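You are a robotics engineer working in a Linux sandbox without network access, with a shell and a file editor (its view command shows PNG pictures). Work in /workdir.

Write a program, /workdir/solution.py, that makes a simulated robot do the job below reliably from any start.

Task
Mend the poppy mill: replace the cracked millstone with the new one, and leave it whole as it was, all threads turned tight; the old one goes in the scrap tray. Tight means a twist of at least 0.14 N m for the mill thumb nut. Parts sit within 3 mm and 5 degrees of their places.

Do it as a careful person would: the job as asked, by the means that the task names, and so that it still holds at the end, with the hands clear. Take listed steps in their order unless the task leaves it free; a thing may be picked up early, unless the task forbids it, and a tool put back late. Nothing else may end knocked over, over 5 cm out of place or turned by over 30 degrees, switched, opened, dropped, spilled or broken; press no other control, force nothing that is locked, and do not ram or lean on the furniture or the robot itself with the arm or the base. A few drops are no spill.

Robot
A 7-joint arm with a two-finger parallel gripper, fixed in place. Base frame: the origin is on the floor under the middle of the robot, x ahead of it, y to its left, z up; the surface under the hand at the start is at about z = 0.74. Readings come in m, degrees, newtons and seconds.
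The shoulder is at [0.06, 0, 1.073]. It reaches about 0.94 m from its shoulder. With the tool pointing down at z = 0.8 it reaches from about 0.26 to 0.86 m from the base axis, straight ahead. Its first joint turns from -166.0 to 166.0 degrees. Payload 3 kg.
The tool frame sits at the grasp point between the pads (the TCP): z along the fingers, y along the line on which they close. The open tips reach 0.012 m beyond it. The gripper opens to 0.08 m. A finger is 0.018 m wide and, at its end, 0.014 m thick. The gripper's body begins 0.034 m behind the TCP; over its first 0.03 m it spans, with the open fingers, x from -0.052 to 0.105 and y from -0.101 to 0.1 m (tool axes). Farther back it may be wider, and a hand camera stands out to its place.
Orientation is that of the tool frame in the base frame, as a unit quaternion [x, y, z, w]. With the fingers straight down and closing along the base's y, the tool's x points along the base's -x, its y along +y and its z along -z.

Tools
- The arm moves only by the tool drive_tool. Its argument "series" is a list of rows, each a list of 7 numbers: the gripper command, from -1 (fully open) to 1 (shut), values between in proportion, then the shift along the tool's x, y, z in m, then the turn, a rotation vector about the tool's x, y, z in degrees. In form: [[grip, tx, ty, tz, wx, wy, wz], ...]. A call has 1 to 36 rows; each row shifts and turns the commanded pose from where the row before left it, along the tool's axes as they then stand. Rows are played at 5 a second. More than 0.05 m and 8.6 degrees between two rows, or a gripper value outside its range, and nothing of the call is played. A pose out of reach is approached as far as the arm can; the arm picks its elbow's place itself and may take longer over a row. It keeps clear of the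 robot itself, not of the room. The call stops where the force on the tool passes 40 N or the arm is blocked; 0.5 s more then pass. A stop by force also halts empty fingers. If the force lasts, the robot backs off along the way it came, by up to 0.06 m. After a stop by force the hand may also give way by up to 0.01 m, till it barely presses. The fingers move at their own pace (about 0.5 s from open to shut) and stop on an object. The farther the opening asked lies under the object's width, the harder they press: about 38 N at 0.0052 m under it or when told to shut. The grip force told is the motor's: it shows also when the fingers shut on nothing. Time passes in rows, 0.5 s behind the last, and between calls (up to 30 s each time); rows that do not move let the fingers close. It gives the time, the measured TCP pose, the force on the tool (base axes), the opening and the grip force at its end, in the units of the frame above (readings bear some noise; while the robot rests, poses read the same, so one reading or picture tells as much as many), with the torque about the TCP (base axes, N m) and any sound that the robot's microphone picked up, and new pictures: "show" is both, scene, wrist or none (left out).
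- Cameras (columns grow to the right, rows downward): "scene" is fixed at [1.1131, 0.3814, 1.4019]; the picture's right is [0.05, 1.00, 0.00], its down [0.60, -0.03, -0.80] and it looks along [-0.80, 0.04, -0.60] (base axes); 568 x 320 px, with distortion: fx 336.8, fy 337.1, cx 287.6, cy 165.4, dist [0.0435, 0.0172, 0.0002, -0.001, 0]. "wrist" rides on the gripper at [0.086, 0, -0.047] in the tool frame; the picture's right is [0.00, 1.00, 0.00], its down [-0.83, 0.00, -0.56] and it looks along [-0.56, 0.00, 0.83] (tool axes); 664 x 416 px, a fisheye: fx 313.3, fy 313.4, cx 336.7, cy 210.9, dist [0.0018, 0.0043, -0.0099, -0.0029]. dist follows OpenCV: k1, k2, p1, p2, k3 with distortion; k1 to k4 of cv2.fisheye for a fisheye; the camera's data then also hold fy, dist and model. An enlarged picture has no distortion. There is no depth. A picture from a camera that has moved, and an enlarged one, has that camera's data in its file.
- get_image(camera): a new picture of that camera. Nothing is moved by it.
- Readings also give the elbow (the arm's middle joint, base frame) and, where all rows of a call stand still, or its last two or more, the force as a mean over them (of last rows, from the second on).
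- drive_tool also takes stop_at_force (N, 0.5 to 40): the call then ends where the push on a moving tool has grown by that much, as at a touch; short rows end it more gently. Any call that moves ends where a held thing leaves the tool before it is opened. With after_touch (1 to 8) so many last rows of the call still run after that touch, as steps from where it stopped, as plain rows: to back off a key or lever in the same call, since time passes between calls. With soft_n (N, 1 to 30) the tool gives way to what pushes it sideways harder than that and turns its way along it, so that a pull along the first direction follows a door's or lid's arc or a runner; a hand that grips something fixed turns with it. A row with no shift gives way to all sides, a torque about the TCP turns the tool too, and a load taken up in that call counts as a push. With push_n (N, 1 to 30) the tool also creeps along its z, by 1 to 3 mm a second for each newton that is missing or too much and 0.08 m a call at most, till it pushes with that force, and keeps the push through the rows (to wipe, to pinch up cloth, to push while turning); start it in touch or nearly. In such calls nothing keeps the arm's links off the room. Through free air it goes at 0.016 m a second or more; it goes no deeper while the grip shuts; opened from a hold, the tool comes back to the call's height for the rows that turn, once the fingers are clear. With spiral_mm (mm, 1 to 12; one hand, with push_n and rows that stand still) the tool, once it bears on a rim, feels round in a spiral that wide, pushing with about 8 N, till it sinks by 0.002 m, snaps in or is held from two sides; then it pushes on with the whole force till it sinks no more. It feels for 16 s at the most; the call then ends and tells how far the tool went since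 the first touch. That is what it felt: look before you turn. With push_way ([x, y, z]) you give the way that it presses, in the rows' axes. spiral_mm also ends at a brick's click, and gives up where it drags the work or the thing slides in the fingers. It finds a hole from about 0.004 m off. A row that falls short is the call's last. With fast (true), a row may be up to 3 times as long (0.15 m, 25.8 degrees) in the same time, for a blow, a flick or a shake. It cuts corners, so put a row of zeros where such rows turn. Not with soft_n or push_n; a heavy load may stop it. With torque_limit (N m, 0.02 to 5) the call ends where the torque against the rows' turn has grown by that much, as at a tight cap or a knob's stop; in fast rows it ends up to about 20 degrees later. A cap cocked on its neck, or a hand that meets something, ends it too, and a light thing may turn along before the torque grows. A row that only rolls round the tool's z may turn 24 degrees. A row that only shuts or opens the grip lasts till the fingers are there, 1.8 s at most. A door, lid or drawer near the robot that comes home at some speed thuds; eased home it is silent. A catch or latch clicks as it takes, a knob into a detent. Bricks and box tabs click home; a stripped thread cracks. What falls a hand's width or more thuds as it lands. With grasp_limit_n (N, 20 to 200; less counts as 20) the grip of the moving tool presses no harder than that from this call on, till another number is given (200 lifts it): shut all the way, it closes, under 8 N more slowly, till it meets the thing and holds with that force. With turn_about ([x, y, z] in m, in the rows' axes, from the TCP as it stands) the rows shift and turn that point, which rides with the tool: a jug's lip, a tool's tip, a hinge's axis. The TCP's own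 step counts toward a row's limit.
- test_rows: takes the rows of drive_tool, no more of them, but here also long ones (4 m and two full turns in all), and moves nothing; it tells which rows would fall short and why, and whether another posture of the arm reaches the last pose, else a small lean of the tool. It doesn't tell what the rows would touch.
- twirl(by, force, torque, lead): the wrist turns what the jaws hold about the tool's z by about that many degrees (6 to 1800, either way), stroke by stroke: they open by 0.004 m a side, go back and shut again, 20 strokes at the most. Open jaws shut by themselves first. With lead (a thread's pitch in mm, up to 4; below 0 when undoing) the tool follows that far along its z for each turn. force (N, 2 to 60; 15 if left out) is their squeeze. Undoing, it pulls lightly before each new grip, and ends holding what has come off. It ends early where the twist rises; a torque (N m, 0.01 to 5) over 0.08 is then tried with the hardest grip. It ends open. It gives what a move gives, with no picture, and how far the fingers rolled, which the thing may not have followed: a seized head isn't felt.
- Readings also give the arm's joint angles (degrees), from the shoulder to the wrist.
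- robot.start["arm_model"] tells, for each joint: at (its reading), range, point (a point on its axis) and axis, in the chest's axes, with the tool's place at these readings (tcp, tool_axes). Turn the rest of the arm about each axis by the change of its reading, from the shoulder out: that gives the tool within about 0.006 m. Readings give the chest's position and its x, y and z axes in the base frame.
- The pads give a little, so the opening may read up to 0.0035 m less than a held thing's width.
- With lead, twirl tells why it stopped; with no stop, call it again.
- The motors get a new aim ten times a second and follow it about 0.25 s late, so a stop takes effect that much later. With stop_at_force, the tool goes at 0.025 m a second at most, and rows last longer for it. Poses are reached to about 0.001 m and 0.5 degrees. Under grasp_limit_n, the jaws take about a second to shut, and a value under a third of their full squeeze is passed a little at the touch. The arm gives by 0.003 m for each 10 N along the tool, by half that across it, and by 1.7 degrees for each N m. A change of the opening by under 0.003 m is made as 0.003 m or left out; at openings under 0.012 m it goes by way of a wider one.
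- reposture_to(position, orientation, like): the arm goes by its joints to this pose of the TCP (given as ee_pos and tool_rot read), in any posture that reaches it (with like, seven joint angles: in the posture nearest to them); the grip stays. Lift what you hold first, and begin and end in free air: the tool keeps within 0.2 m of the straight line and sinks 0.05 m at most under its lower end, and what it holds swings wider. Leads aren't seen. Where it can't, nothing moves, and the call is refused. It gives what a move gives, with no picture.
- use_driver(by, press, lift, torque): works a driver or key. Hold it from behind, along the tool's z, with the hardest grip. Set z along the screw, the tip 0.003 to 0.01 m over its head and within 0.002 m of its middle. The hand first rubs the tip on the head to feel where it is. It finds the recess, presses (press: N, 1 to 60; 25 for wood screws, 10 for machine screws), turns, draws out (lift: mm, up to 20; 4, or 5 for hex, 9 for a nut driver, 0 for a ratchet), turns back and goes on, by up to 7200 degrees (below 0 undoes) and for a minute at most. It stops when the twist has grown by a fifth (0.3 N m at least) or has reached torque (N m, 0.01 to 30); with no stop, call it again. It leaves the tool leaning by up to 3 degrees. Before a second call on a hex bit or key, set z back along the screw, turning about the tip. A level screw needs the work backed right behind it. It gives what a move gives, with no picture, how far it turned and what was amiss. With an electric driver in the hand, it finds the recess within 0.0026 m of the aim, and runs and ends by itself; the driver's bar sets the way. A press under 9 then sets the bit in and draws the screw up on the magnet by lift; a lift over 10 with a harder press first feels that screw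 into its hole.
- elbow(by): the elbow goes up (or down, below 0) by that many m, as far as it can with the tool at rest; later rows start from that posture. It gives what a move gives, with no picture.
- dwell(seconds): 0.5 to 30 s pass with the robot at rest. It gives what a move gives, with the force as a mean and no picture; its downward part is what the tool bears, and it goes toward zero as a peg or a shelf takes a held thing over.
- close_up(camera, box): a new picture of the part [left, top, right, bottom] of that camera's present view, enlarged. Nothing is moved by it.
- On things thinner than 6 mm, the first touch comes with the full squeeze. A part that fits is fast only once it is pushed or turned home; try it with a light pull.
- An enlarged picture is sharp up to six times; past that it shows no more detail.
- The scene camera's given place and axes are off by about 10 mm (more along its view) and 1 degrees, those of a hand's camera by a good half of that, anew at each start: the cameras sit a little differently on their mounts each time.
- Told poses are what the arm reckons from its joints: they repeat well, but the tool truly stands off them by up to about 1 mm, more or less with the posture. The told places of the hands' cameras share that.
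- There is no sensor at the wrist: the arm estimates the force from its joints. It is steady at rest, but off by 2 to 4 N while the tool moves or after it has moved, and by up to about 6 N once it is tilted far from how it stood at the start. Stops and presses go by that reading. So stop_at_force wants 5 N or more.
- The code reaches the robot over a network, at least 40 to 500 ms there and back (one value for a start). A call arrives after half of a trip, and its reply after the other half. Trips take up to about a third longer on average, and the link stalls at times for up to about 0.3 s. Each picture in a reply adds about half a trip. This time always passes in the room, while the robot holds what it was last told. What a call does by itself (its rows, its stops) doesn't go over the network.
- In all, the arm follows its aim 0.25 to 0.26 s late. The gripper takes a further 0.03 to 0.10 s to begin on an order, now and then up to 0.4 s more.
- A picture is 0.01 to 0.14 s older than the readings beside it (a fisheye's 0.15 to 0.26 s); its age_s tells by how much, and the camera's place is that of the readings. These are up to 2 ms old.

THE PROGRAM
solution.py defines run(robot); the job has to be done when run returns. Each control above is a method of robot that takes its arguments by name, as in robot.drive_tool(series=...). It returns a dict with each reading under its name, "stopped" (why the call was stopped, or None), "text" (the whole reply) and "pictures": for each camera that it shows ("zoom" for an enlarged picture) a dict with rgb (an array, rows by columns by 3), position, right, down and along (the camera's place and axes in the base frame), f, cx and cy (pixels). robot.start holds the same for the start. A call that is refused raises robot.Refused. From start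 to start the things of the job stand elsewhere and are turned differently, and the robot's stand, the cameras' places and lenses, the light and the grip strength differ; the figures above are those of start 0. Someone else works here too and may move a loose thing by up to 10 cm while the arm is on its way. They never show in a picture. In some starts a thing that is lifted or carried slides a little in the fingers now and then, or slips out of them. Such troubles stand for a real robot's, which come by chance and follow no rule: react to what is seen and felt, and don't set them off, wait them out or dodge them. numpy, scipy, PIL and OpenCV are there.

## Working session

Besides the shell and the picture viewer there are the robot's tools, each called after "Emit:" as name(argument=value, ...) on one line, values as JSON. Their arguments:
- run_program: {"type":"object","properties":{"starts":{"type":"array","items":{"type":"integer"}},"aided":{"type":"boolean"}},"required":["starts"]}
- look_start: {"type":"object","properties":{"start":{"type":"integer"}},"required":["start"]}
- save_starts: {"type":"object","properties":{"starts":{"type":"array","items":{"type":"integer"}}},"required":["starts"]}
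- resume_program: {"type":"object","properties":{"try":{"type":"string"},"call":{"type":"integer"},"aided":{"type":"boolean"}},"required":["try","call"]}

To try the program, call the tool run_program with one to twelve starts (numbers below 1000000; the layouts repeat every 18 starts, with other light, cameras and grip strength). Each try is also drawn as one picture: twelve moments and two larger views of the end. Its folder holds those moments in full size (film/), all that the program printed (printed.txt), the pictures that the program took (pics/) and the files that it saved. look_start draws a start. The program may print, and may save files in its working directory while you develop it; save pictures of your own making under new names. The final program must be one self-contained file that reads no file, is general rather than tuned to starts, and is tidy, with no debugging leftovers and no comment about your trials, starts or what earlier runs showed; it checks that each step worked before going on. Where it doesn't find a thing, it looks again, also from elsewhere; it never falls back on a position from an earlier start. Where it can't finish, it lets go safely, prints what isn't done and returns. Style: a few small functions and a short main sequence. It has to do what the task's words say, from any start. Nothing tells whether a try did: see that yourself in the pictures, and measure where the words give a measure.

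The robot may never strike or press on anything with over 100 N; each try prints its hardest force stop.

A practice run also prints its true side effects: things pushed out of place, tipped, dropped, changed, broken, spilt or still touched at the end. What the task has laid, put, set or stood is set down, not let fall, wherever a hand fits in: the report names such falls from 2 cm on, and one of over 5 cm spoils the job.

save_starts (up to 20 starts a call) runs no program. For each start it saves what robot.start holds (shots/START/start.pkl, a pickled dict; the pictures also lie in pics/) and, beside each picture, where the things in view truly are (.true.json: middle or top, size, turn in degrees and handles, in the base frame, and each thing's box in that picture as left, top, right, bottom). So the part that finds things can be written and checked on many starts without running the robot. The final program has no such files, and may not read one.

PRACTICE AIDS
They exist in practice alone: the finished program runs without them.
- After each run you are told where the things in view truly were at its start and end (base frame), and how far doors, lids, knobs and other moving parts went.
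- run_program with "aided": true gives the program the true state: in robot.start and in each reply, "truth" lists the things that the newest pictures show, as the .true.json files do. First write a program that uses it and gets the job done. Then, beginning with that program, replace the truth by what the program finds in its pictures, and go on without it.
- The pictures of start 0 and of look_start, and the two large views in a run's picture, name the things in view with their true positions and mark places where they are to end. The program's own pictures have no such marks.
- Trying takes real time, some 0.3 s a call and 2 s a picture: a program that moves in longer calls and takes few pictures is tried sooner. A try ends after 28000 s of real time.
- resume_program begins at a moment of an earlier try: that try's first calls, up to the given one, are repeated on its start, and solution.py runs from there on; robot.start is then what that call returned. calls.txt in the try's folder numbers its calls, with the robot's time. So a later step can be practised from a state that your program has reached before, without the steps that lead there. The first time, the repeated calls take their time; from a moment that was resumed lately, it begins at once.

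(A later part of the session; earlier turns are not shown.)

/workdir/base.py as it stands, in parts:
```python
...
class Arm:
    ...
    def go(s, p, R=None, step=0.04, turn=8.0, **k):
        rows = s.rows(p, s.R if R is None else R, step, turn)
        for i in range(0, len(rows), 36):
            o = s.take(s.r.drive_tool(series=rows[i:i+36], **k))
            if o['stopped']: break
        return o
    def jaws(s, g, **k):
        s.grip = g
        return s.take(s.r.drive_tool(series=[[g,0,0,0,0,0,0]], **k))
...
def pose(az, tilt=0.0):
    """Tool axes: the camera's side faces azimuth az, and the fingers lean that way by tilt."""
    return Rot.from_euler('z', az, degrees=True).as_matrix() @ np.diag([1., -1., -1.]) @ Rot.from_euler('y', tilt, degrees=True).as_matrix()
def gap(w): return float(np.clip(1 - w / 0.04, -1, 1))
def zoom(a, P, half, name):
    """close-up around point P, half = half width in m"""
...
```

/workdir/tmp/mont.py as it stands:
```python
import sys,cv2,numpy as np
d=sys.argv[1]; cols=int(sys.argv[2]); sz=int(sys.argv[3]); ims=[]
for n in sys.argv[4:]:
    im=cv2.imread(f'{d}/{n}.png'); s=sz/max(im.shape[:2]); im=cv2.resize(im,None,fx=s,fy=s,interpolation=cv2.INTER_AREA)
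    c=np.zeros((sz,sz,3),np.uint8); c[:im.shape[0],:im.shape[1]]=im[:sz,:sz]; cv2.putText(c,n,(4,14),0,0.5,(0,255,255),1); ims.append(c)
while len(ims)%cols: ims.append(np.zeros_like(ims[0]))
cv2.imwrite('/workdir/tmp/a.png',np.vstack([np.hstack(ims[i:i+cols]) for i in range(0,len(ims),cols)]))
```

View /workdir/tmp/a.png

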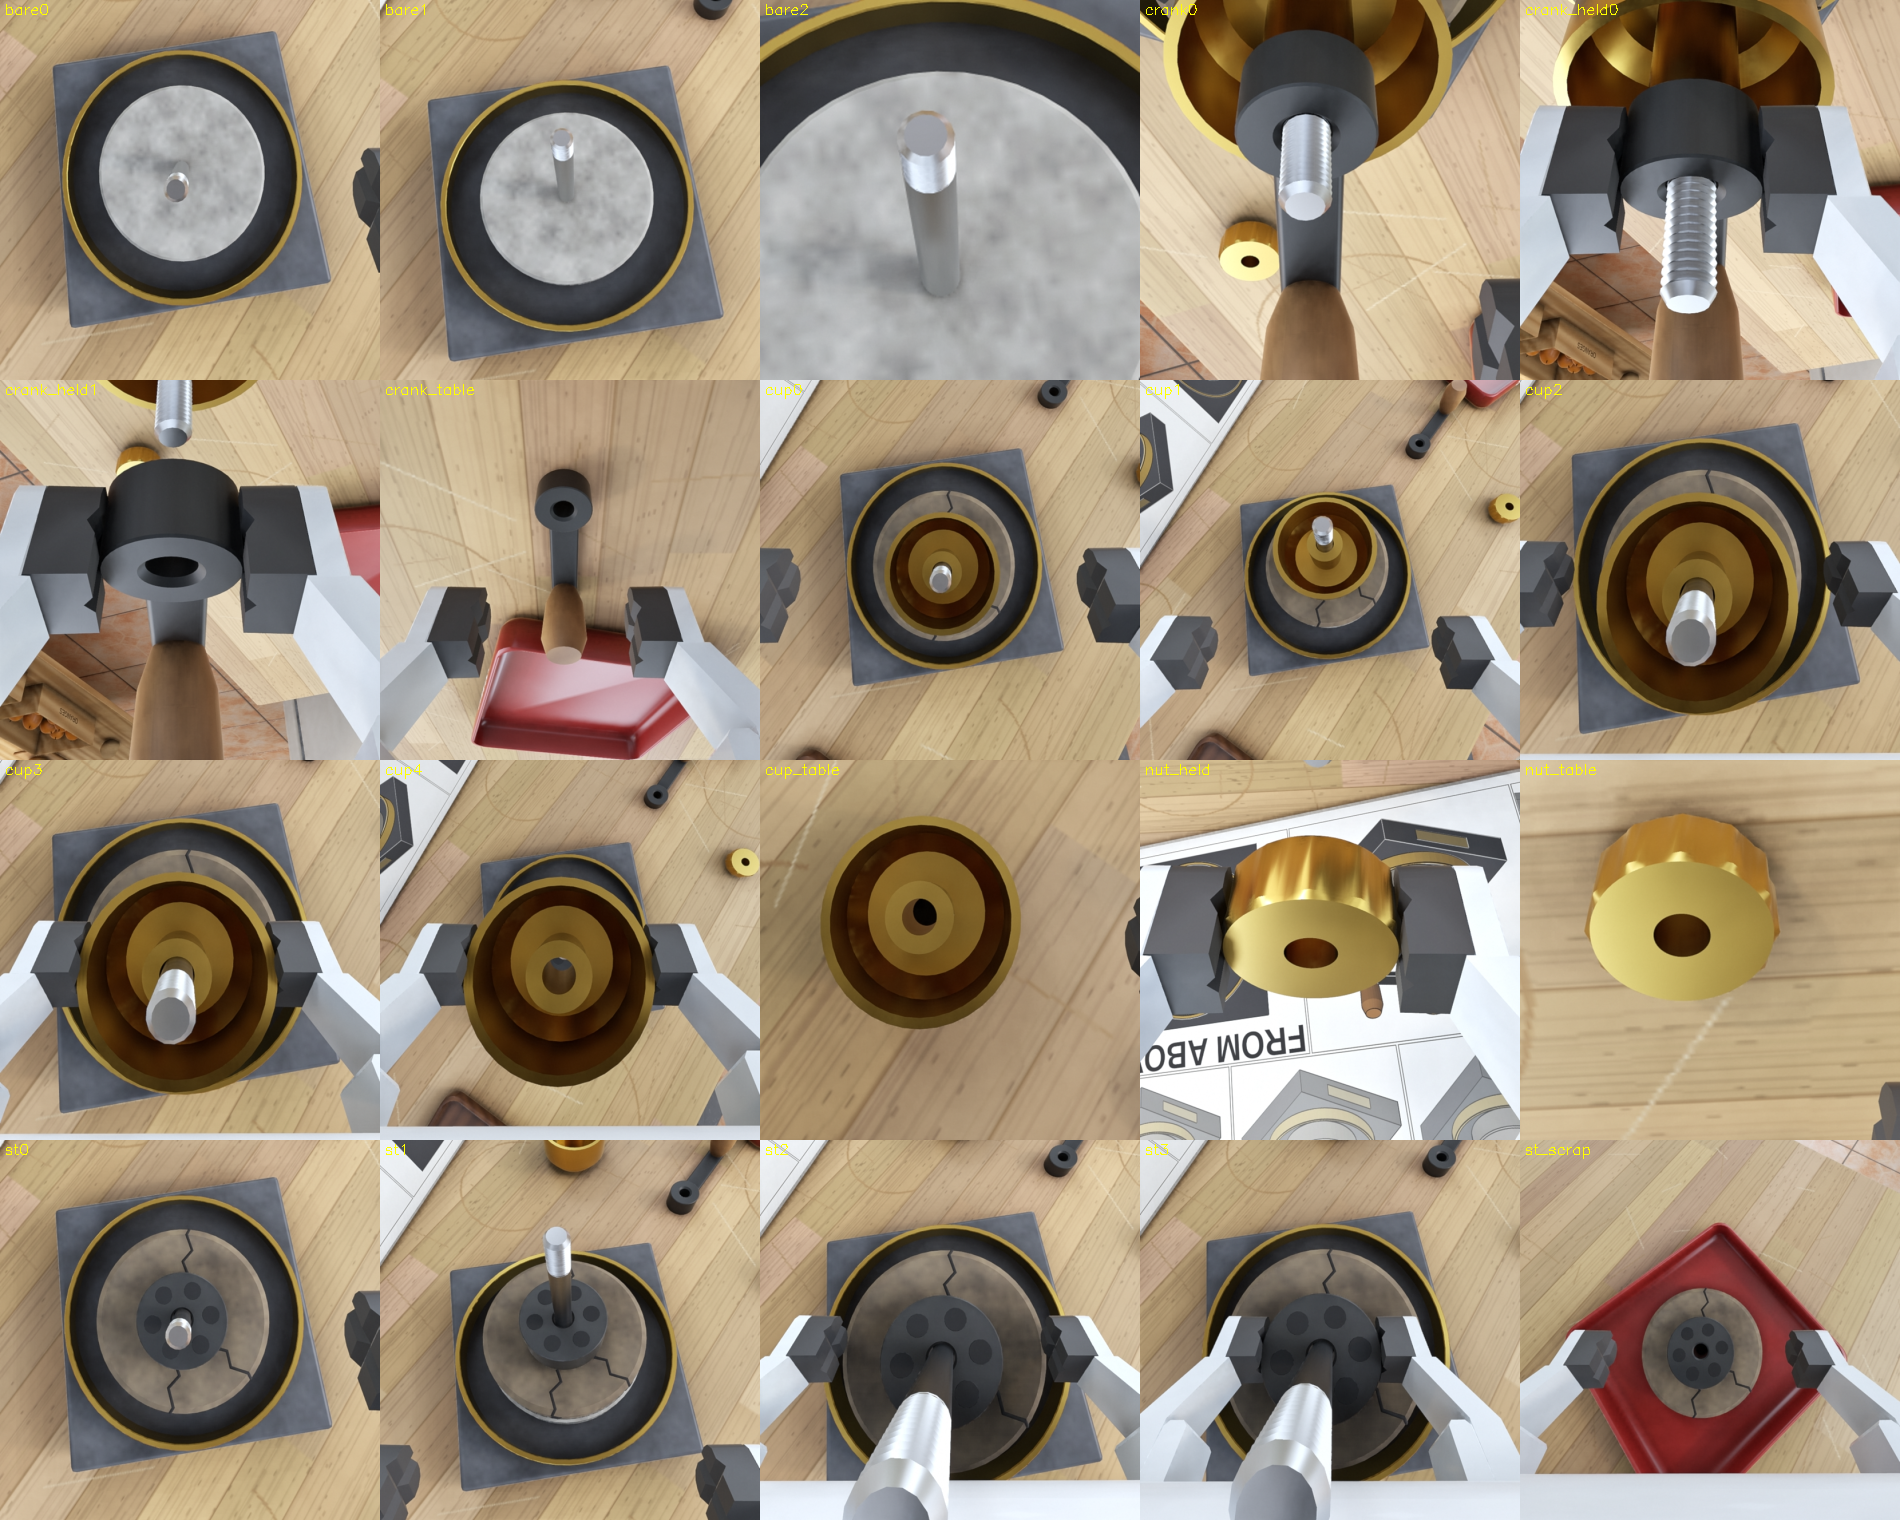

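```bash
cd /workdir && cat runs/005_start0/printed.txt | cut -c1-420 | tail -32
```

```text
lift | clock: 206.8 | ee_pos: [0.2589, 0.4569, 0.9505] | tool_rot: [0.553, 0.833, 0.0, -0.001] | wrist_force: [-1.0, 1.0, 0.4] | wrist_torque: [-0.14, -0.08, 0.0] | finger_gap: 0.0287 | finger_force: 37.0 | joint angles: [-18.5, 21.9, 85.5, 134.8, -30.2, 47.5, -204.8] | joints allow a turn about the tool's z of: [340.0, -20.0]
held [('new millstone', [0.033, 0.386, 0.765], 5.0, 0, [0.744, 0.786]), ('brass seed cup', [0.259, 0.457, 0.853], -45.0, 0, [0.836, 0.87]), ('mill crank', [0.289, 0.443, 0.888], -25.0, 5, [0.864, 0.912]), ('mill thumb nut', [0.26, 0.457, 0.943], -79.0, 1, [0.934, 0.951]), ('cracked millstone', [0.259, 0.457, 0.815], -45.0, 0, [0.794, 0.836])]
setdown | clock: 220.1 | ee_pos: [0.4206, 0.3496, 0.7556] | tool_rot: [-0.681, 0.732, -0.001, -0.003] | wrist_force: [-2.4, 0.1, 1.8] | wrist_torque: [-0.27, -0.15, 0.03] | finger_gap: 0.0287 | finger_force: 37.3 | joint angles: [11.7, 34.1, 26.9, 131.5, -41.0, 23.0, -12.6] | joints allow a turn about the tool's z of: [200.0, -210.0] | stopped in row 6: the force on the tool changed by as much as was asked; the comma
nut down [('new millstone', [0.033, 0.386, 0.765], 5.0, 0, [0.744, 0.786]), ('brass seed cup', [0.259, 0.457, 0.853], -45.0, 0, [0.836, 0.87]), ('mill crank', [0.289, 0.443, 0.888], -25.0, 5, [0.864, 0.912]), ('mill thumb nut', [0.421, 0.349, 0.748], -79.0, 0, [0.74, 0.756]), ('cracked millstone', [0.259, 0.457, 0.815], -45.0, 0, [0.794, 0.836])]
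down | clock: 230.7 | ee_pos: [0.258, 0.4575, 0.8855] | tool_rot: [0.215, 0.977, -0.001, 0.003] | wrist_force: [0.6, -0.3, 0.5] | wrist_torque: [-0.06, -0.02, 0.04] | finger_gap: 0.0357 | finger_force: 0.0 | joint angles: [16.1, 14.9, 49.0, 137.1, -20.4, 34.7, 106.0] | joints allow a turn about the tool's z of: [20.0, -340.0]
crank grip | clock: 231.7 | ee_pos: [0.2582, 0.4574, 0.8855] | tool_rot: [0.215, 0.977, -0.001, 0.003] | wrist_force: [0.8, -0.2, 0.3] | mean force: [0.59, -0.17, 0.47] | wrist_torque: [-0.08, -0.02, 0.03] | finger_gap: 0.0234 | finger_force: 38.1 | joint angles: [16.1, 14.9, 49.0, 137.1, -20.4, 34.7, 106.0] | joints allow a turn about the tool's z of: [20.0, -340.0]
lift | clock: 234.2 | ee_pos: [0.2591, 0.4571, 0.9295] | tool_rot: [0.215, 0.977, 0.0, 0.002] | wrist_force: [-0.4, 0.6, -0.4] | wrist_torque: [-0.14, -0.02, -0.06] | finger_gap: 0.0234 | finger_force: 38.1 | joint angles: [12.0, 6.9, 54.2, 136.7, -9.2, 39.6, 97.9] | joints allow a turn about the tool's z of: [20.0, -340.0]
crank held [('new millstone', [0.033, 0.386, 0.765], 5.0, 0, [0.744, 0.786]), ('brass seed cup', [0.259, 0.457, 0.853], -45.0, 0, [0.836, 0.87]), ('mill crank', [0.29, 0.443, 0.932], -25.0, 5, [0.908, 0.956]), ('mill thumb nut', [0.421, 0.349, 0.748], -79.0, 0, [0.74, 0.756]), ('cracked millstone', [0.259, 0.457, 0.815], -45.0, 0, [0.794, 0.836])]
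setdown | clock: 241.9 | ee_pos: [0.4307, 0.4608, 0.755] | tool_rot: [-0.002, 1.0, -0.001, 0.0] | wrist_force: [-0.8, 1.7, 3.1] | wrist_torque: [-0.22, -0.13, 0.19] | finger_gap: 0.0234 | finger_force: 37.5 | joint angles: [19.6, 44.5, 30.3, 113.2, -40.2, 33.3, 77.3] | joints allow a turn about the tool's z of: [100.0, -300.0] | stopped in row 7: the force on the tool changed by as much as was asked; the commanded po
crank down [('new millstone', [0.033, 0.386, 0.765], 5.0, 0, [0.744, 0.786]), ('brass seed cup', [0.259, 0.457, 0.853], -45.0, 0, [0.836, 0.87]), ('mill crank', [0.464, 0.461, 0.76], 0.0, 0, [0.74, 0.78]), ('mill thumb nut', [0.421, 0.349, 0.748], -79.0, 0, [0.74, 0.756]), ('cracked millstone', [0.259, 0.457, 0.815], -45.0, 0, [0.794, 0.836])]
tilt | clock: 257.6 | ee_pos: [0.2594, 0.4575, 0.9399] | tool_rot: [0.862, 0.281, 0.402, -0.131] | wrist_force: [0.5, 0.1, -1.9] | wrist_torque: [0.28, -0.24, 0.11] | finger_gap: 0.08 | finger_force: 0.0 | joint angles: [35.1, -0.6, 32.4, 145.6, -112.8, 25.4, -43.4] | joints allow a turn about the tool's z of: [160.0, -160.0]
pre | clock: 258.7 | ee_pos: [0.2217, 0.4287, 0.9046] | tool_rot: [0.862, 0.282, 0.401, -0.13] | wrist_force: [0.4, -0.3, -2.7] | wrist_torque: [0.27, -0.46, 0.17] | finger_gap: 0.08 | finger_force: 0.0 | joint angles: [37.7, -0.5, 35.0, 151.5, -116.5, 30.4, -34.4] | joints allow a turn about the tool's z of: [150.0, -170.0]
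at | clock: 261.9 | ee_pos: [0.2592, 0.4574, 0.8637] | tool_rot: [0.862, 0.282, 0.401, -0.13] | wrist_force: [-0.9, 2.0, -2.6] | wrist_torque: [-0.02, -0.43, -0.06] | finger_gap: 0.08 | finger_force: 0.0 | joint angles: [36.4, 13.3, 32.6, 143.8, -124.7, 36.1, -33.1] | joints allow a turn about the tool's z of: [200.0, -180.0]
cup grip | clock: 263.6 | ee_pos: [0.2591, 0.4573, 0.8637] | tool_rot: [0.862, 0.282, 0.401, -0.13] | wrist_force: [-1.4, 1.9, -2.6] | mean force: [-1.19, 1.89, -2.62] | wrist_torque: [0.01, -0.45, -0.09] | finger_gap: 0.0528 | finger_force: 38.0 | joint angles: [36.4, 13.2, 32.6, 143.8, -124.7, 36.1, -33.1] | joints allow a turn about the tool's z of: [200.0, -180.0]
lift | clock: 267.9 | ee_pos: [0.2598, 0.458, 0.9511] | tool_rot: [0.862, 0.282, 0.401, -0.13] | wrist_force: [-0.5, 0.6, -4.9] | wrist_torque: [0.23, -0.66, 0.07] | finger_gap: 0.0528 | finger_force: 38.0 | joint angles: [34.9, -2.4, 32.3, 145.7, -110.0, 23.9, -46.2] | joints allow a turn about the tool's z of: [160.0, -160.0]
cup held [('new millstone', [0.033, 0.386, 0.765], 5.0, 0, [0.744, 0.786]), ('brass seed cup', [0.26, 0.458, 0.94], -45.0, 0, [0.923, 0.957]), ('mill crank', [0.464, 0.461, 0.76], 0.0, 0, [0.74, 0.78]), ('mill thumb nut', [0.421, 0.349, 0.748], -79.0, 0, [0.74, 0.756]), ('cracked millstone', [0.259, 0.457, 0.815], -45.0, 0, [0.794, 0.836])]
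setdown | clock: 273.4 | ee_pos: [0.4245, 0.5671, 0.7971] | tool_rot: [0.86, 0.275, 0.408, -0.138] | wrist_force: [-0.2, 0.5, -1.8] | wrist_torque: [0.1, -0.52, 0.21] | finger_gap: 0.0528 | finger_force: 38.0 | joint angles: [35.5, 43.2, 23.2, 108.1, -133.1, 31.5, -43.8] | joints allow a turn about the tool's z of: [210.0, -240.0] | the wrist leant on something, up to 47 N | hardest press of base, trunk or arm so far
cup down [('new millstone', [0.033, 0.386, 0.765], 5.0, 0, [0.744, 0.786]), ('brass seed cup', [0.423, 0.567, 0.757], -44.0, 0, [0.74, 0.774]), ('mill crank', [0.464, 0.461, 0.76], 0.0, 0, [0.74, 0.78]), ('mill thumb nut', [0.421, 0.349, 0.748], -79.0, 0, [0.74, 0.756]), ('cracked millstone', [0.259, 0.457, 0.815], -45.0, 0, [0.794, 0.836])]
pre | clock: 279.7 | ee_pos: [0.2033, 0.4159, 0.8911] | tool_rot: [0.859, 0.275, 0.408, -0.139] | wrist_force: [-1.2, 2.1, -0.9] | wrist_torque: [0.1, -0.25, 0.03] | finger_gap: 0.08 | finger_force: 0.1 | joint angles: [41.9, -0.4, 34.1, 154.3, -118.2, 34.0, -28.6] | joints allow a turn about the tool's z of: [140.0, -180.0] | hardest press of base, trunk or arm so far: 46 N | stops so far: 2
at | clock: 284.2 | ee_pos: [0.2589, 0.4565, 0.8327] | tool_rot: [0.86, 0.275, 0.408, -0.138] | wrist_force: [-0.4, 0.9, -0.5] | wrist_torque: [0.07, -0.45, 0.09] | finger_gap: 0.08 | finger_force: 0.0 | joint angles: [39.8, 18.7, 29.8, 143.0, -130.0, 41.2, -27.3] | joints allow a turn about the tool's z of: [200.0, -190.0] | hardest press of base, trunk or arm so far: 46 N | stops so far: 2
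stone grip | clock: 286.0 | ee_pos: [0.2586, 0.4566, 0.8327] | tool_rot: [0.859, 0.275, 0.408, -0.138] | wrist_force: [-0.4, 1.1, -0.9] | mean force: [-0.26, 0.99, -0.74] | wrist_torque: [0.14, -0.48, 0.09] | finger_gap: 0.0414 | finger_force: 37.5 | joint angles: [39.8, 18.7, 29.8, 143.0, -129.9, 41.2, -27.4] | joints allow a turn about the tool's z of: [200.0, -190.0] | hardest press of base, trunk or arm so far: 4
lift | clock: 291.9 | ee_pos: [0.2584, 0.4567, 0.9602] | tool_rot: [0.86, 0.275, 0.408, -0.138] | wrist_force: [-1.8, 1.6, -5.6] | wrist_torque: [0.02, -0.42, -0.09] | finger_gap: 0.0412 | finger_force: 36.5 | joint angles: [37.4, -4.2, 29.8, 146.3, -110.5, 23.6, -44.6] | joints allow a turn about the tool's z of: [160.0, -160.0] | hardest press of base, trunk or arm so far: 46 N | stops so far: 2
stone held [('new millstone', [0.033, 0.386, 0.765], 5.0, 0, [0.744, 0.786]), ('brass seed cup', [0.423, 0.567, 0.757], -44.0, 0, [0.74, 0.774]), ('mill crank', [0.464, 0.461, 0.76], 0.0, 0, [0.74, 0.78]), ('mill thumb nut', [0.421, 0.349, 0.748], -79.0, 0, [0.74, 0.756]), ('cracked millstone', [0.259, 0.457, 0.942], -45.0, 1, [0.921, 0.964])]
setdown | clock: 298.2 | ee_pos: [0.6164, 0.4763, 0.783] | tool_rot: [0.859, 0.276, 0.409, -0.136] | wrist_force: [-0.6, 1.6, -5.3] | wrist_torque: [0.13, -0.51, -0.08] | finger_gap: 0.0412 | finger_force: 37.6 | joint angles: [16.7, 55.0, 24.3, 89.3, -147.3, 15.8, -49.6] | joints allow a turn about the tool's z of: [220.0, -190.0] | hardest press of base, trunk or arm so far: 46 N | stops so far: 2 | stopped in row 
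stone down [('new millstone', [0.033, 0.386, 0.765], 5.0, 0, [0.744, 0.786]), ('brass seed cup', [0.423, 0.567, 0.757], -44.0, 0, [0.74, 0.774]), ('mill crank', [0.464, 0.461, 0.76], 0.0, 0, [0.74, 0.78]), ('mill thumb nut', [0.421, 0.349, 0.748], -79.0, 0, [0.74, 0.756]), ('cracked millstone', [0.617, 0.477, 0.765], -45.0, 0, [0.744, 0.786])]
```

```bash
cd /workdir && cat > body2.py <<'EOF'
LOG = open('log.txt','w')
def lg(tag, o):
    print(tag, o['clock'], o['ee_pos'], 'F', o['wrist_force'], 'T', o['wrist_torque'], 'gap', o['finger_gap'], o['joint angles'], '|', ' | '.join(l for l in o['text'].split('\n') if not l.startswith(('chest','elbow','clock','ee_pos','tool_rot','wrist_','finger_','joint')))[:400], file=LOG, flush=True)
def tr(a, tag, names=('mill thumb nut','mill crank','brass seed cup','new millstone','poppy mill')):
    o = a.r.get_image(camera='scene')
    print('  ', tag, [(t['name'][-6:], t.get('centre'), t['yaw'], t.get('tilt'), t.get('foot_top_z')) for t in o['truth'] if t['name'] in names], file=LOG, flush=True)
    return {t['name']: t for t in o['truth']}
def run(robot):
    a = Arm(robot); a.grip = -1
    m = np.array([0.259, 0.457, 0.0]); R = pose(45, 50)
    S = np.array([0.033,0.386,0])
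    lg('up', a.go(m + [0,0,0.97], R)); lg('over', a.go(S + [0,0,0.90])); zoom(a, S+[0,0,0.77], 0.08, 'ns0')
    lg('at', a.go(S + [0,0,0.783], stop_at_force=10)); lg('grip', a.jaws(1)); lg('lift', a.go(S + [0,0,0.96])); tr(a,'stone held')
    lg('over', a.go(m + [0,0,0.96])); a.jaws(1); a.jaws(1); zoom(a, a.p, 0.06, 'ns1'); tr(a, 'over')
    lg('in', a.go(m + [0,0,0.825], step=0.005, stop_at_force=10)); zoom(a, a.p, 0.06, 'ns2'); tr(a, 'in')
    lg('open', a.jaws(-1)); tr(a, 'open'); lg('back', a.go(a.p - R[:,2]*0.09)); lg('up', a.go(a.p + [0,0,0.1]))
    U = np.array([0.423, 0.567, 0]); R = pose(5, 50)
    lg('over', a.go(U + [0,0,0.98], R)); lg('at', a.go(U + [0,0,0.769], stop_at_force=10)); lg('grip', a.jaws(1)); lg('lift', a.go(U + [0,0,0.98]))
    lg('over', a.go(m + [0,0,0.95], pose(36,50))); a.jaws(1); a.jaws(1); zoom(a, a.p, 0.06, 'nc1'); tr(a, 'over')
    lg('in', a.go(m + [0,0,0.857], step=0.005, stop_at_force=10)); tr(a, 'in')
    lg('open', a.jaws(-1)); tr(a, 'open'); lg('back', a.go(a.p - a.R[:,2]*0.07)); lg('up', a.go(a.p + [0,0,0.1]))
    lg('v', a.go(m + [0,0,1.0], pose(0))); lg('v', a.go(m + [0,0,1.0], pose(270))); 
    C = np.array([0.431,0.461,0]); a.grip = gap(0.036)
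    lg('over', a.go(C + [0,0,0.98], pose(180))); lg('at', a.go(C + [0,0,0.7555], stop_at_force=10)); lg('grip', a.jaws(1)); lg('lift', a.go(C + [0,0,0.95]))
    lg('over', a.go(m + [0,0,0.925], pose(155))); a.jaws(1); a.jaws(1); zoom(a, a.p, 0.04, 'nk1'); tr(a, 'over')
    lg('in', a.go(m + [0,0,0.878], step=0.005, stop_at_force=10)); tr(a, 'in')
    lg('open', a.jaws(gap(0.04))); tr(a, 'open'); lg('up', a.go(a.p + [0,0,0.08]))
    N = np.array([0.421,0.349,0]); a.grip = gap(0.046)
    lg('over', a.go(N + [0,0,0.96], pose(230))); lg('at', a.go(N + [0,0,0.7545], stop_at_force=10)); lg('grip', a.jaws(1)); lg('lift', a.go(N + [0,0,0.95]))
    lg('over', a.go(m + [0,0,0.925], pose(245))); a.jaws(1); a.jaws(1); zoom(a, a.p, 0.04, 'nn1'); tr(a, 'over')
    lg('in', a.go(m + [0,0,0.900], step=0.002, stop_at_force=6)); tr(a, 'in'); zoom(a, a.p, 0.04, 'nn2')
EOF
cat base.py body2.py > solution.py
```

```text
(no output)
```

Emit:
resume_program(try="runs/005_start0", call=96, aided=true)

```text
start 0: the program ran to its end; ended at 407 s after 62 calls; force stops 0; side effects: none; picture: runs/008_start0/film.png
truly, at the start (base frame, m): poppy mill middle [0.259, 0.457, 0.82], turned -45.0 degrees; new millstone middle [0.033, 0.386, 0.765], turned 5.0 degrees; brass seed cup middle [0.259, 0.457, 0.853], turned -45.0 degrees; mill crank middle [0.289, 0.443, 0.889], turned -25.0 degrees; mill thumb nut middle [0.259, 0.457, 0.893], turned -45.0 degrees; cracked millstone middle [0.259, 0.457, 0.815], turned -45.0 degrees; scrap top [0.617, 0.476, 0.744], turned -15.0 degrees; poppy mill leaflet middle [0.228, 0.725, 0.873], turned 12.0 degrees; small wooden tray middle [0.033, 0.386, 0.746], turned 5.0 degrees
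truly, at the end (base frame, m): poppy mill middle [0.259, 0.457, 0.82], turned -45.0 degrees; new millstone middle [0.259, 0.456, 0.815], turned 5.0 degrees; brass seed cup middle [0.422, 0.566, 0.757], turned -45.0 degrees; mill crank middle [0.289, 0.443, 0.889], turned -24.0 degrees; mill thumb nut middle [0.357, 0.344, 0.748], turned -69.0 degrees; cracked millstone middle [0.617, 0.478, 0.765], turned -44.0 degrees; scrap top [0.617, 0.476, 0.744], turned -15.0 degrees; poppy mill leaflet middle [0.228, 0.725, 0.873], turned 12.0 degrees; small wooden tray middle [0.033, 0.386, 0.746], turned 5.0 degrees; scrap tray middle [0.617, 0.476, 0.751], turned -15.0 degrees
```

```bash
cd /workdir && cut -c1-330 runs/008_start0/log.txt; python tmp/mont.py runs/008_start0 4 400 ns0 ns1 ns2 nc1 nk1 nn1 nn2
```

```text
up 309.4 [0.2584, 0.4568, 0.9698] F [0.6, 1.0, -4.6] T [0.47, -0.42, 0.13] gap 0.08 [30.9, -5.2, 33.2, 144.5, -121.9, 14.8, -42.3] | hardest press of base, trunk or arm so far: 45 N | stops so far: 2
over 312.2 [0.0337, 0.3866, 0.8993] F [-1.2, 2.0, -1.3] T [0.08, -0.35, -0.1] gap 0.08 [50.0, -13.3, 54.6, 161.7, -92.4, 31.5, -33.5] | hardest press of base, trunk or arm so far: 45 N | stops so far: 2
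at 317.6 [0.0336, 0.386, 0.7828] F [-3.3, 0.0, -1.2] T [0.25, -0.39, -0.06] gap 0.08 [52.9, 27.1, 49.4, 155.5, -116.9, 64.1, -18.4] | hardest press of base, trunk or arm so far: 45 N | stops so far: 2
grip 318.7 [0.0335, 0.386, 0.783] F [-3.1, 0.0, -1.4] T [0.32, -0.32, -0.04] gap 0.0412 [52.9, 27.0, 49.4, 155.5, -116.9, 64.1, -18.4] | mean force: [-3.3, 0.14, -1.17] | hardest press of base, trunk or arm so far: 45 N | stops so far: 2
lift 320.4 [0.0318, 0.3855, 0.9611] F [-0.4, 0.0, -6.7] T [0.22, -0.41, 0.13] gap 0.0412 [58.4, -30.1, 45.9, 165.9, -69.3, 22.3, -56.7] | hardest press of base, trunk or arm so far: 45 N | stops so far: 2
   stone held [('y mill', [0.259, 0.457, 0.82], -45.0, 0, [0.74, 0.901]), ('lstone', [0.031, 0.385, 0.943], 5.0, 0, [0.922, 0.964]), ('ed cup', [0.422, 0.566, 0.757], -45.0, 0, [0.74, 0.774]), (' crank', [0.464, 0.461, 0.76], 0.0, 0, [0.74, 0.78]), ('mb nut', [0.421, 0.349, 0.748], -79.0, 0, [0.74, 0.756])]
over 323.1 [0.2587, 0.4572, 0.9598] F [-1.6, 0.9, -5.3] T [0.15, -0.34, 0.12] gap 0.0412 [30.6, -3.6, 33.9, 144.3, -124.1, 16.3, -40.3] | hardest press of base, trunk or arm so far: 45 N | stops so far: 2
   over [('y mill', [0.259, 0.457, 0.82], -45.0, 0, [0.74, 0.901]), ('lstone', [0.259, 0.456, 0.942], 5.0, 0, [0.921, 0.963]), ('ed cup', [0.422, 0.566, 0.757], -45.0, 0, [0.74, 0.774]), (' crank', [0.464, 0.461, 0.76], 0.0, 0, [0.74, 0.78]), ('mb nut', [0.421, 0.349, 0.748], -79.0, 0, [0.74, 0.756])]
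in 331.9 [0.2592, 0.4571, 0.8329] F [-0.9, -0.2, -6.4] T [0.17, -0.41, -0.03] gap 0.0412 [32.9, 19.3, 33.9, 142.8, -140.7, 36.6, -28.2] | hardest press of base, trunk or arm so far: 45 N | stops so far: 2 | stopped in row 28: the force on the tool changed by as much as was asked; the commanded pose now lies on the row's line, as
   in [('y mill', [0.259, 0.457, 0.82], -45.0, 0, [0.74, 0.901]), ('lstone', [0.259, 0.456, 0.815], 5.0, 0, [0.794, 0.836]), ('ed cup', [0.422, 0.566, 0.757], -45.0, 0, [0.74, 0.774]), (' crank', [0.464, 0.461, 0.76], 0.0, 0, [0.74, 0.78]), ('mb nut', [0.421, 0.349, 0.748], -79.0, 0, [0.74, 0.756])]
open 333.1 [0.2592, 0.4571, 0.833] F [-1.5, -0.9, -1.3] T [0.22, -0.35, -0.01] gap 0.08 [32.9, 19.3, 33.9, 142.8, -140.7, 36.6, -28.3] | mean force: [-1.63, -0.72, -2.4] | hardest press of base, trunk or arm so far: 45 N | stops so far: 2
   open [('y mill', [0.259, 0.457, 0.82], -45.0, 0, [0.74, 0.901]), ('lstone', [0.259, 0.456, 0.815], 5.0, 0, [0.794, 0.836]), ('ed cup', [0.422, 0.566, 0.757], -45.0, 0, [0.74, 0.774]), (' crank', [0.464, 0.461, 0.76], 0.0, 0, [0.74, 0.78]), ('mb nut', [0.421, 0.349, 0.748], -79.0, 0, [0.74, 0.756])]
back 334.4 [0.2097, 0.4075, 0.8894] F [-1.3, 1.1, -2.3] T [0.24, -0.37, -0.05] gap 0.08 [33.5, -1.4, 38.4, 154.5, -133.6, 27.6, -24.0] | hardest press of base, trunk or arm so far: 45 N | stops so far: 2
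up 335.5 [0.2093, 0.4087, 0.9908] F [-1.0, 0.1, -1.0] T [0.24, -0.36, -0.09] gap 0.08 [29.6, -22.3, 37.2, 154.6, -115.5, 6.5, -41.3] | hardest press of base, trunk or arm so far: 45 N | stops so far: 2
over 338.3 [0.4236, 0.5662, 0.9815] F [-2.2, 2.5, -1.5] T [-0.14, -0.63, 0.0] gap 0.08 [28.6, 26.5, 40.5, 110.7, -85.2, 56.4, -64.1] | hardest press of base, trunk or arm so far: 45 N | stops so far: 2
at 345.8 [0.4244, 0.5701, 0.8215] F [-0.8, 1.2, -1.2] T [0.05, -0.37, 0.14] gap 0.08 [35.6, 45.0, 32.8, 105.8, -101.7, 57.9, -48.8] | the forearm leant on something, up to 71 N | hardest press of base, trunk or arm so far: 56 N | stops so far: 3 | stopped in row 5: the arm was blocked (forearm on something outside); the commande
grip 347.0 [0.4252, 0.5691, 0.8215] F [-1.3, 0.6, -0.2] T [0.0, -0.23, 0.22] gap 0.0 [35.7, 45.0, 32.7, 105.6, -101.4, 58.2, -49.1] | mean force: [-1.1, 0.85, -0.53] | the forearm leant on something, up to 18 N | hardest press of base, trunk or arm so far: 56 N | stops so far: 3
lift 348.3 [0.4225, 0.5673, 0.979] F [-2.5, 1.2, -0.1] T [0.17, -0.54, 0.16] gap 0.0 [29.9, 26.4, 39.0, 110.8, -85.3, 56.0, -63.2] | the forearm leant on something, up to 13 N | hardest press of base, trunk or arm so far: 56 N | stops so far: 3
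over 349.9 [0.2588, 0.4557, 0.9495] F [-0.5, 0.1, 0.3] T [0.12, -0.14, 0.21] gap 0.0 [24.7, -2.9, 42.6, 146.0, -111.9, 23.8, -44.1] | hardest press of base, trunk or arm so far: 56 N | stops so far: 3
   over [('y mill', [0.259, 0.457, 0.82], -45.0, 0, [0.74, 0.901]), ('lstone', [0.259, 0.456, 0.815], 5.0, 0, [0.794, 0.836]), ('ed cup', [0.422, 0.566, 0.757], -45.0, 0, [0.74, 0.774]), (' crank', [0.464, 0.461, 0.76], 0.0, 0, [0.74, 0.78]), ('mb nut', [0.421, 0.349, 0.748], -79.0, 0, [0.74, 0.756])]
in 354.2 [0.2594, 0.458, 0.9145] F [-0.8, 3.3, 0.7] T [0.07, -0.56, -0.06] gap 0.0 [25.5, 4.5, 43.0, 145.3, -118.0, 30.4, -39.0] | hardest press of base, trunk or arm so far: 56 N | stops so far: 3 | stopped in row 10: the force on the tool changed by as much as was asked; the commanded pose now lies on the row's line, as far al
   in [('y mill', [0.259, 0.457, 0.82], -45.0, 0, [0.74, 0.901]), ('lstone', [0.259, 0.456, 0.815], 5.0, 0, [0.794, 0.836]), ('ed cup', [0.422, 0.566, 0.757], -45.0, 0, [0.74, 0.774]), (' crank', [0.464, 0.461, 0.76], 0.0, 0, [0.74, 0.78]), ('mb nut', [0.421, 0.349, 0.748], -79.0, 0, [0.74, 0.756])]
open 355.6 [0.258, 0.457, 0.9141] F [-1.2, 1.2, -2.1] T [0.26, -0.61, -0.01] gap 0.08 [25.5, 4.4, 43.0, 145.3, -117.5, 30.0, -39.5] | mean force: [-1.48, 1.78, -1.45] | hardest press of base, trunk or arm so far: 56 N | stops so far: 3
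   open [('y mill', [0.259, 0.457, 0.82], -45.0, 0, [0.74, 0.901]), ('lstone', [0.259, 0.456, 0.815], 5.0, 0, [0.794, 0.836]), ('ed cup', [0.422, 0.566, 0.757], -45.0, 0, [0.74, 0.774]), (' crank', [0.464, 0.461, 0.76], 0.0, 0, [0.74, 0.78]), ('mb nut', [0.421, 0.349, 0.748], -79.0, 0, [0.74, 0.756])]
back 356.7 [0.2151, 0.4259, 0.9596] F [-2.7, 0.8, -1.9] T [0.12, -0.37, -0.04] gap 0.08 [27.7, -14.3, 43.8, 153.4, -104.1, 19.2, -44.2] | hardest press of base, trunk or arm so far: 56 N | stops so far: 3
up 358.6 [0.2154, 0.4251, 1.0582] F [-1.9, 1.2, -1.7] T [0.1, -0.42, 0.06] gap 0.08 [39.7, -30.2, 29.8, 158.0, -64.6, 13.5, -85.4] | hardest press of base, trunk or arm so far: 56 N | stops so far: 3
v 360.8 [0.2586, 0.4574, 1.0007] F [0.4, 0.4, 1.1] T [-0.09, 0.04, 0.21] gap 0.08 [58.3, -3.3, 8.2, 133.5, 0.7, 49.7, -114.0] | hardest press of base, trunk or arm so far: 56 N | stops so far: 3
v 363.8 [0.2588, 0.4571, 0.9997] F [-1.2, 1.0, 0.3] T [-0.11, -0.04, -0.06] gap 0.08 [54.3, -3.3, 12.2, 133.7, 0.9, 49.5, -24.2] | hardest press of base, trunk or arm so far: 56 N | stops so far: 3
over 366.8 [0.432, 0.4606, 0.9805] F [-0.7, -0.4, 0.1] T [-0.01, 0.0, 0.08] gap 0.0363 [47.8, 13.2, 3.4, 115.2, -0.6, 51.7, 51.5] | hardest press of base, trunk or arm so far: 56 N | stops so far: 3
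at 376.4 [0.4327, 0.4614, 0.755] F [-2.7, 0.9, 0.2] T [-0.22, -0.13, 0.13] gap 0.0363 [50.4, 38.4, 0.6, 115.2, -0.3, 26.5, 51.0] | hardest press of base, trunk or arm so far: 56 N | stops so far: 3
grip 377.4 [0.4326, 0.4614, 0.7549] F [-2.9, 1.2, 0.2] T [-0.24, -0.17, 0.13] gap 0.0234 [50.4, 38.4, 0.6, 115.3, -0.4, 26.5, 51.0] | mean force: [-2.73, 1.02, 0.27] | hardest press of base, trunk or arm so far: 56 N | stops so far: 3
lift 378.9 [0.4299, 0.4607, 0.9498] F [-1.5, -0.5, 0.5] T [0.05, -0.04, 0.12] gap 0.0234 [49.8, 15.6, 1.4, 116.8, -0.1, 47.9, 51.1] | hardest press of base, trunk or arm so far: 56 N | stops so far: 3
over 380.6 [0.2586, 0.4582, 0.9247] F [-0.2, 1.8, 0.0] T [-0.2, 0.01, 0.04] gap 0.0234 [60.3, 4.6, 6.3, 137.2, -1.3, 37.8, 92.6] | hardest press of base, trunk or arm so far: 56 N | stops so far: 3
   over [('y mill', [0.259, 0.457, 0.82], -45.0, 0, [0.74, 0.901]), ('lstone', [0.259, 0.456, 0.815], 5.0, 0, [0.794, 0.836]), ('ed cup', [0.422, 0.566, 0.757], -45.0, 0, [0.74, 0.774]), (' crank', [0.288, 0.444, 0.928], -26.0, 2, [0.907, 0.95]), ('mb nut', [0.421, 0.349, 0.748], -79.0, 0, [0.74, 0.756])]
in 383.9 [0.259, 0.4576, 0.9138] F [1.0, -1.6, -0.2] T [-0.06, 0.04, 0.15] gap 0.0234 [60.1, 5.8, 6.4, 137.5, -1.4, 36.3, 92.6] | hardest press of base, trunk or arm so far: 56 N | stops so far: 3 | stopped in row 5: the force on the tool changed by as much as was asked; the commanded pose now lies on the row's line, as far alon
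   in [('y mill', [0.259, 0.457, 0.82], -45.0, 0, [0.74, 0.901]), ('lstone', [0.259, 0.456, 0.815], 5.0, 0, [0.794, 0.836]), ('ed cup', [0.422, 0.566, 0.757], -45.0, 0, [0.74, 0.774]), (' crank', [0.288, 0.443, 0.918], -26.0, 2, [0.897, 0.939]), ('mb nut', [0.421, 0.349, 0.748], -79.0, 0, [0.74, 0.756])]
open 385.0 [0.2589, 0.4576, 0.9138] F [0.9, -0.7, 0.0] T [-0.05, 0.01, 0.17] gap 0.0403 [60.1, 5.8, 6.4, 137.5, -1.4, 36.3, 92.6] | mean force: [0.83, -0.94, -0.07] | hardest press of base, trunk or arm so far: 56 N | stops so far: 3
   open [('y mill', [0.259, 0.457, 0.82], -45.0, 0, [0.74, 0.901]), ('lstone', [0.259, 0.456, 0.815], 5.0, 0, [0.794, 0.836]), ('ed cup', [0.422, 0.566, 0.757], -45.0, 0, [0.74, 0.774]), (' crank', [0.289, 0.443, 0.889], -24.0, 6, [0.864, 0.913]), ('mb nut', [0.421, 0.349, 0.748], -79.0, 0, [0.74, 0.756])]
up 386.1 [0.2584, 0.4576, 0.9943] F [0.2, 2.3, 0.8] T [-0.26, -0.04, 0.21] gap 0.0403 [59.5, -2.9, 7.1, 134.3, 0.2, 48.1, 91.5] | hardest press of base, trunk or arm so far: 56 N | stops so far: 3
over 388.6 [0.4212, 0.3481, 0.9602] F [-1.1, -0.6, 2.0] T [-0.02, -0.11, 0.16] gap 0.0464 [48.2, 1.0, -4.3, 135.3, 0.3, 43.5, -6.2] | hardest press of base, trunk or arm so far: 56 N | stops so far: 3
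at 397.4 [0.4216, 0.3479, 0.7546] F [-0.9, 1.0, 0.3] T [-0.17, 0.03, 0.15] gap 0.0464 [47.9, 29.6, -3.1, 134.3, 5.7, 16.0, -9.9] | hardest press of base, trunk or arm so far: 56 N | stops so far: 3
grip 398.4 [0.4216, 0.3479, 0.7546] F [-0.8, 1.0, 0.5] T [-0.18, 0.01, 0.14] gap 0.0 [47.9, 29.6, -3.1, 134.3, 5.7, 16.0, -9.9] | mean force: [-0.81, 0.92, 0.61] | hardest press of base, trunk or arm so far: 56 N | stops so far: 3
lift 400.1 [0.4214, 0.3499, 0.9506] F [1.5, 0.2, -0.5] T [-0.14, 0.3, -0.06] gap 0.0 [49.0, 2.2, -4.9, 135.4, 0.3, 42.1, -5.8] | hardest press of base, trunk or arm so far: 56 N | stops so far: 3
over 402.5 [0.2586, 0.4568, 0.9245] F [-0.3, 1.4, 0.3] T [-0.18, 0.05, 0.14] gap 0.0 [59.1, 4.6, 7.4, 137.1, -0.9, 38.4, 2.1] | hardest press of base, trunk or arm so far: 56 N | stops so far: 3
   over [('y mill', [0.259, 0.457, 0.82], -45.0, 0, [0.74, 0.901]), ('lstone', [0.259, 0.456, 0.815], 5.0, 0, [0.794, 0.836]), ('ed cup', [0.422, 0.566, 0.757], -45.0, 0, [0.74, 0.774]), (' crank', [0.289, 0.443, 0.889], -24.0, 6, [0.864, 0.913]), ('mb nut', [0.357, 0.344, 0.748], -69.0, 0, [0.74, 0.756])]
in 406.6 [0.2595, 0.4555, 0.9132] F [-0.6, -0.5, 0.7] T [-0.07, 0.22, 0.1] gap 0.0 [58.9, 5.9, 7.4, 137.5, -1.2, 36.8, 2.3] | hardest press of base, trunk or arm so far: 56 N | stops so far: 3 | stopped in row 9: the force on the tool changed by as much as was asked; the commanded pose now lies on the row's line, as far along as
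   in [('y mill', [0.259, 0.457, 0.82], -45.0, 0, [0.74, 0.901]), ('lstone', [0.259, 0.456, 0.815], 5.0, 0, [0.794, 0.836]), ('ed cup', [0.422, 0.566, 0.757], -45.0, 0, [0.74, 0.774]), (' crank', [0.289, 0.443, 0.889], -24.0, 6, [0.864, 0.913]), ('mb nut', [0.357, 0.344, 0.748], -69.0, 0, [0.74, 0.756])]
```

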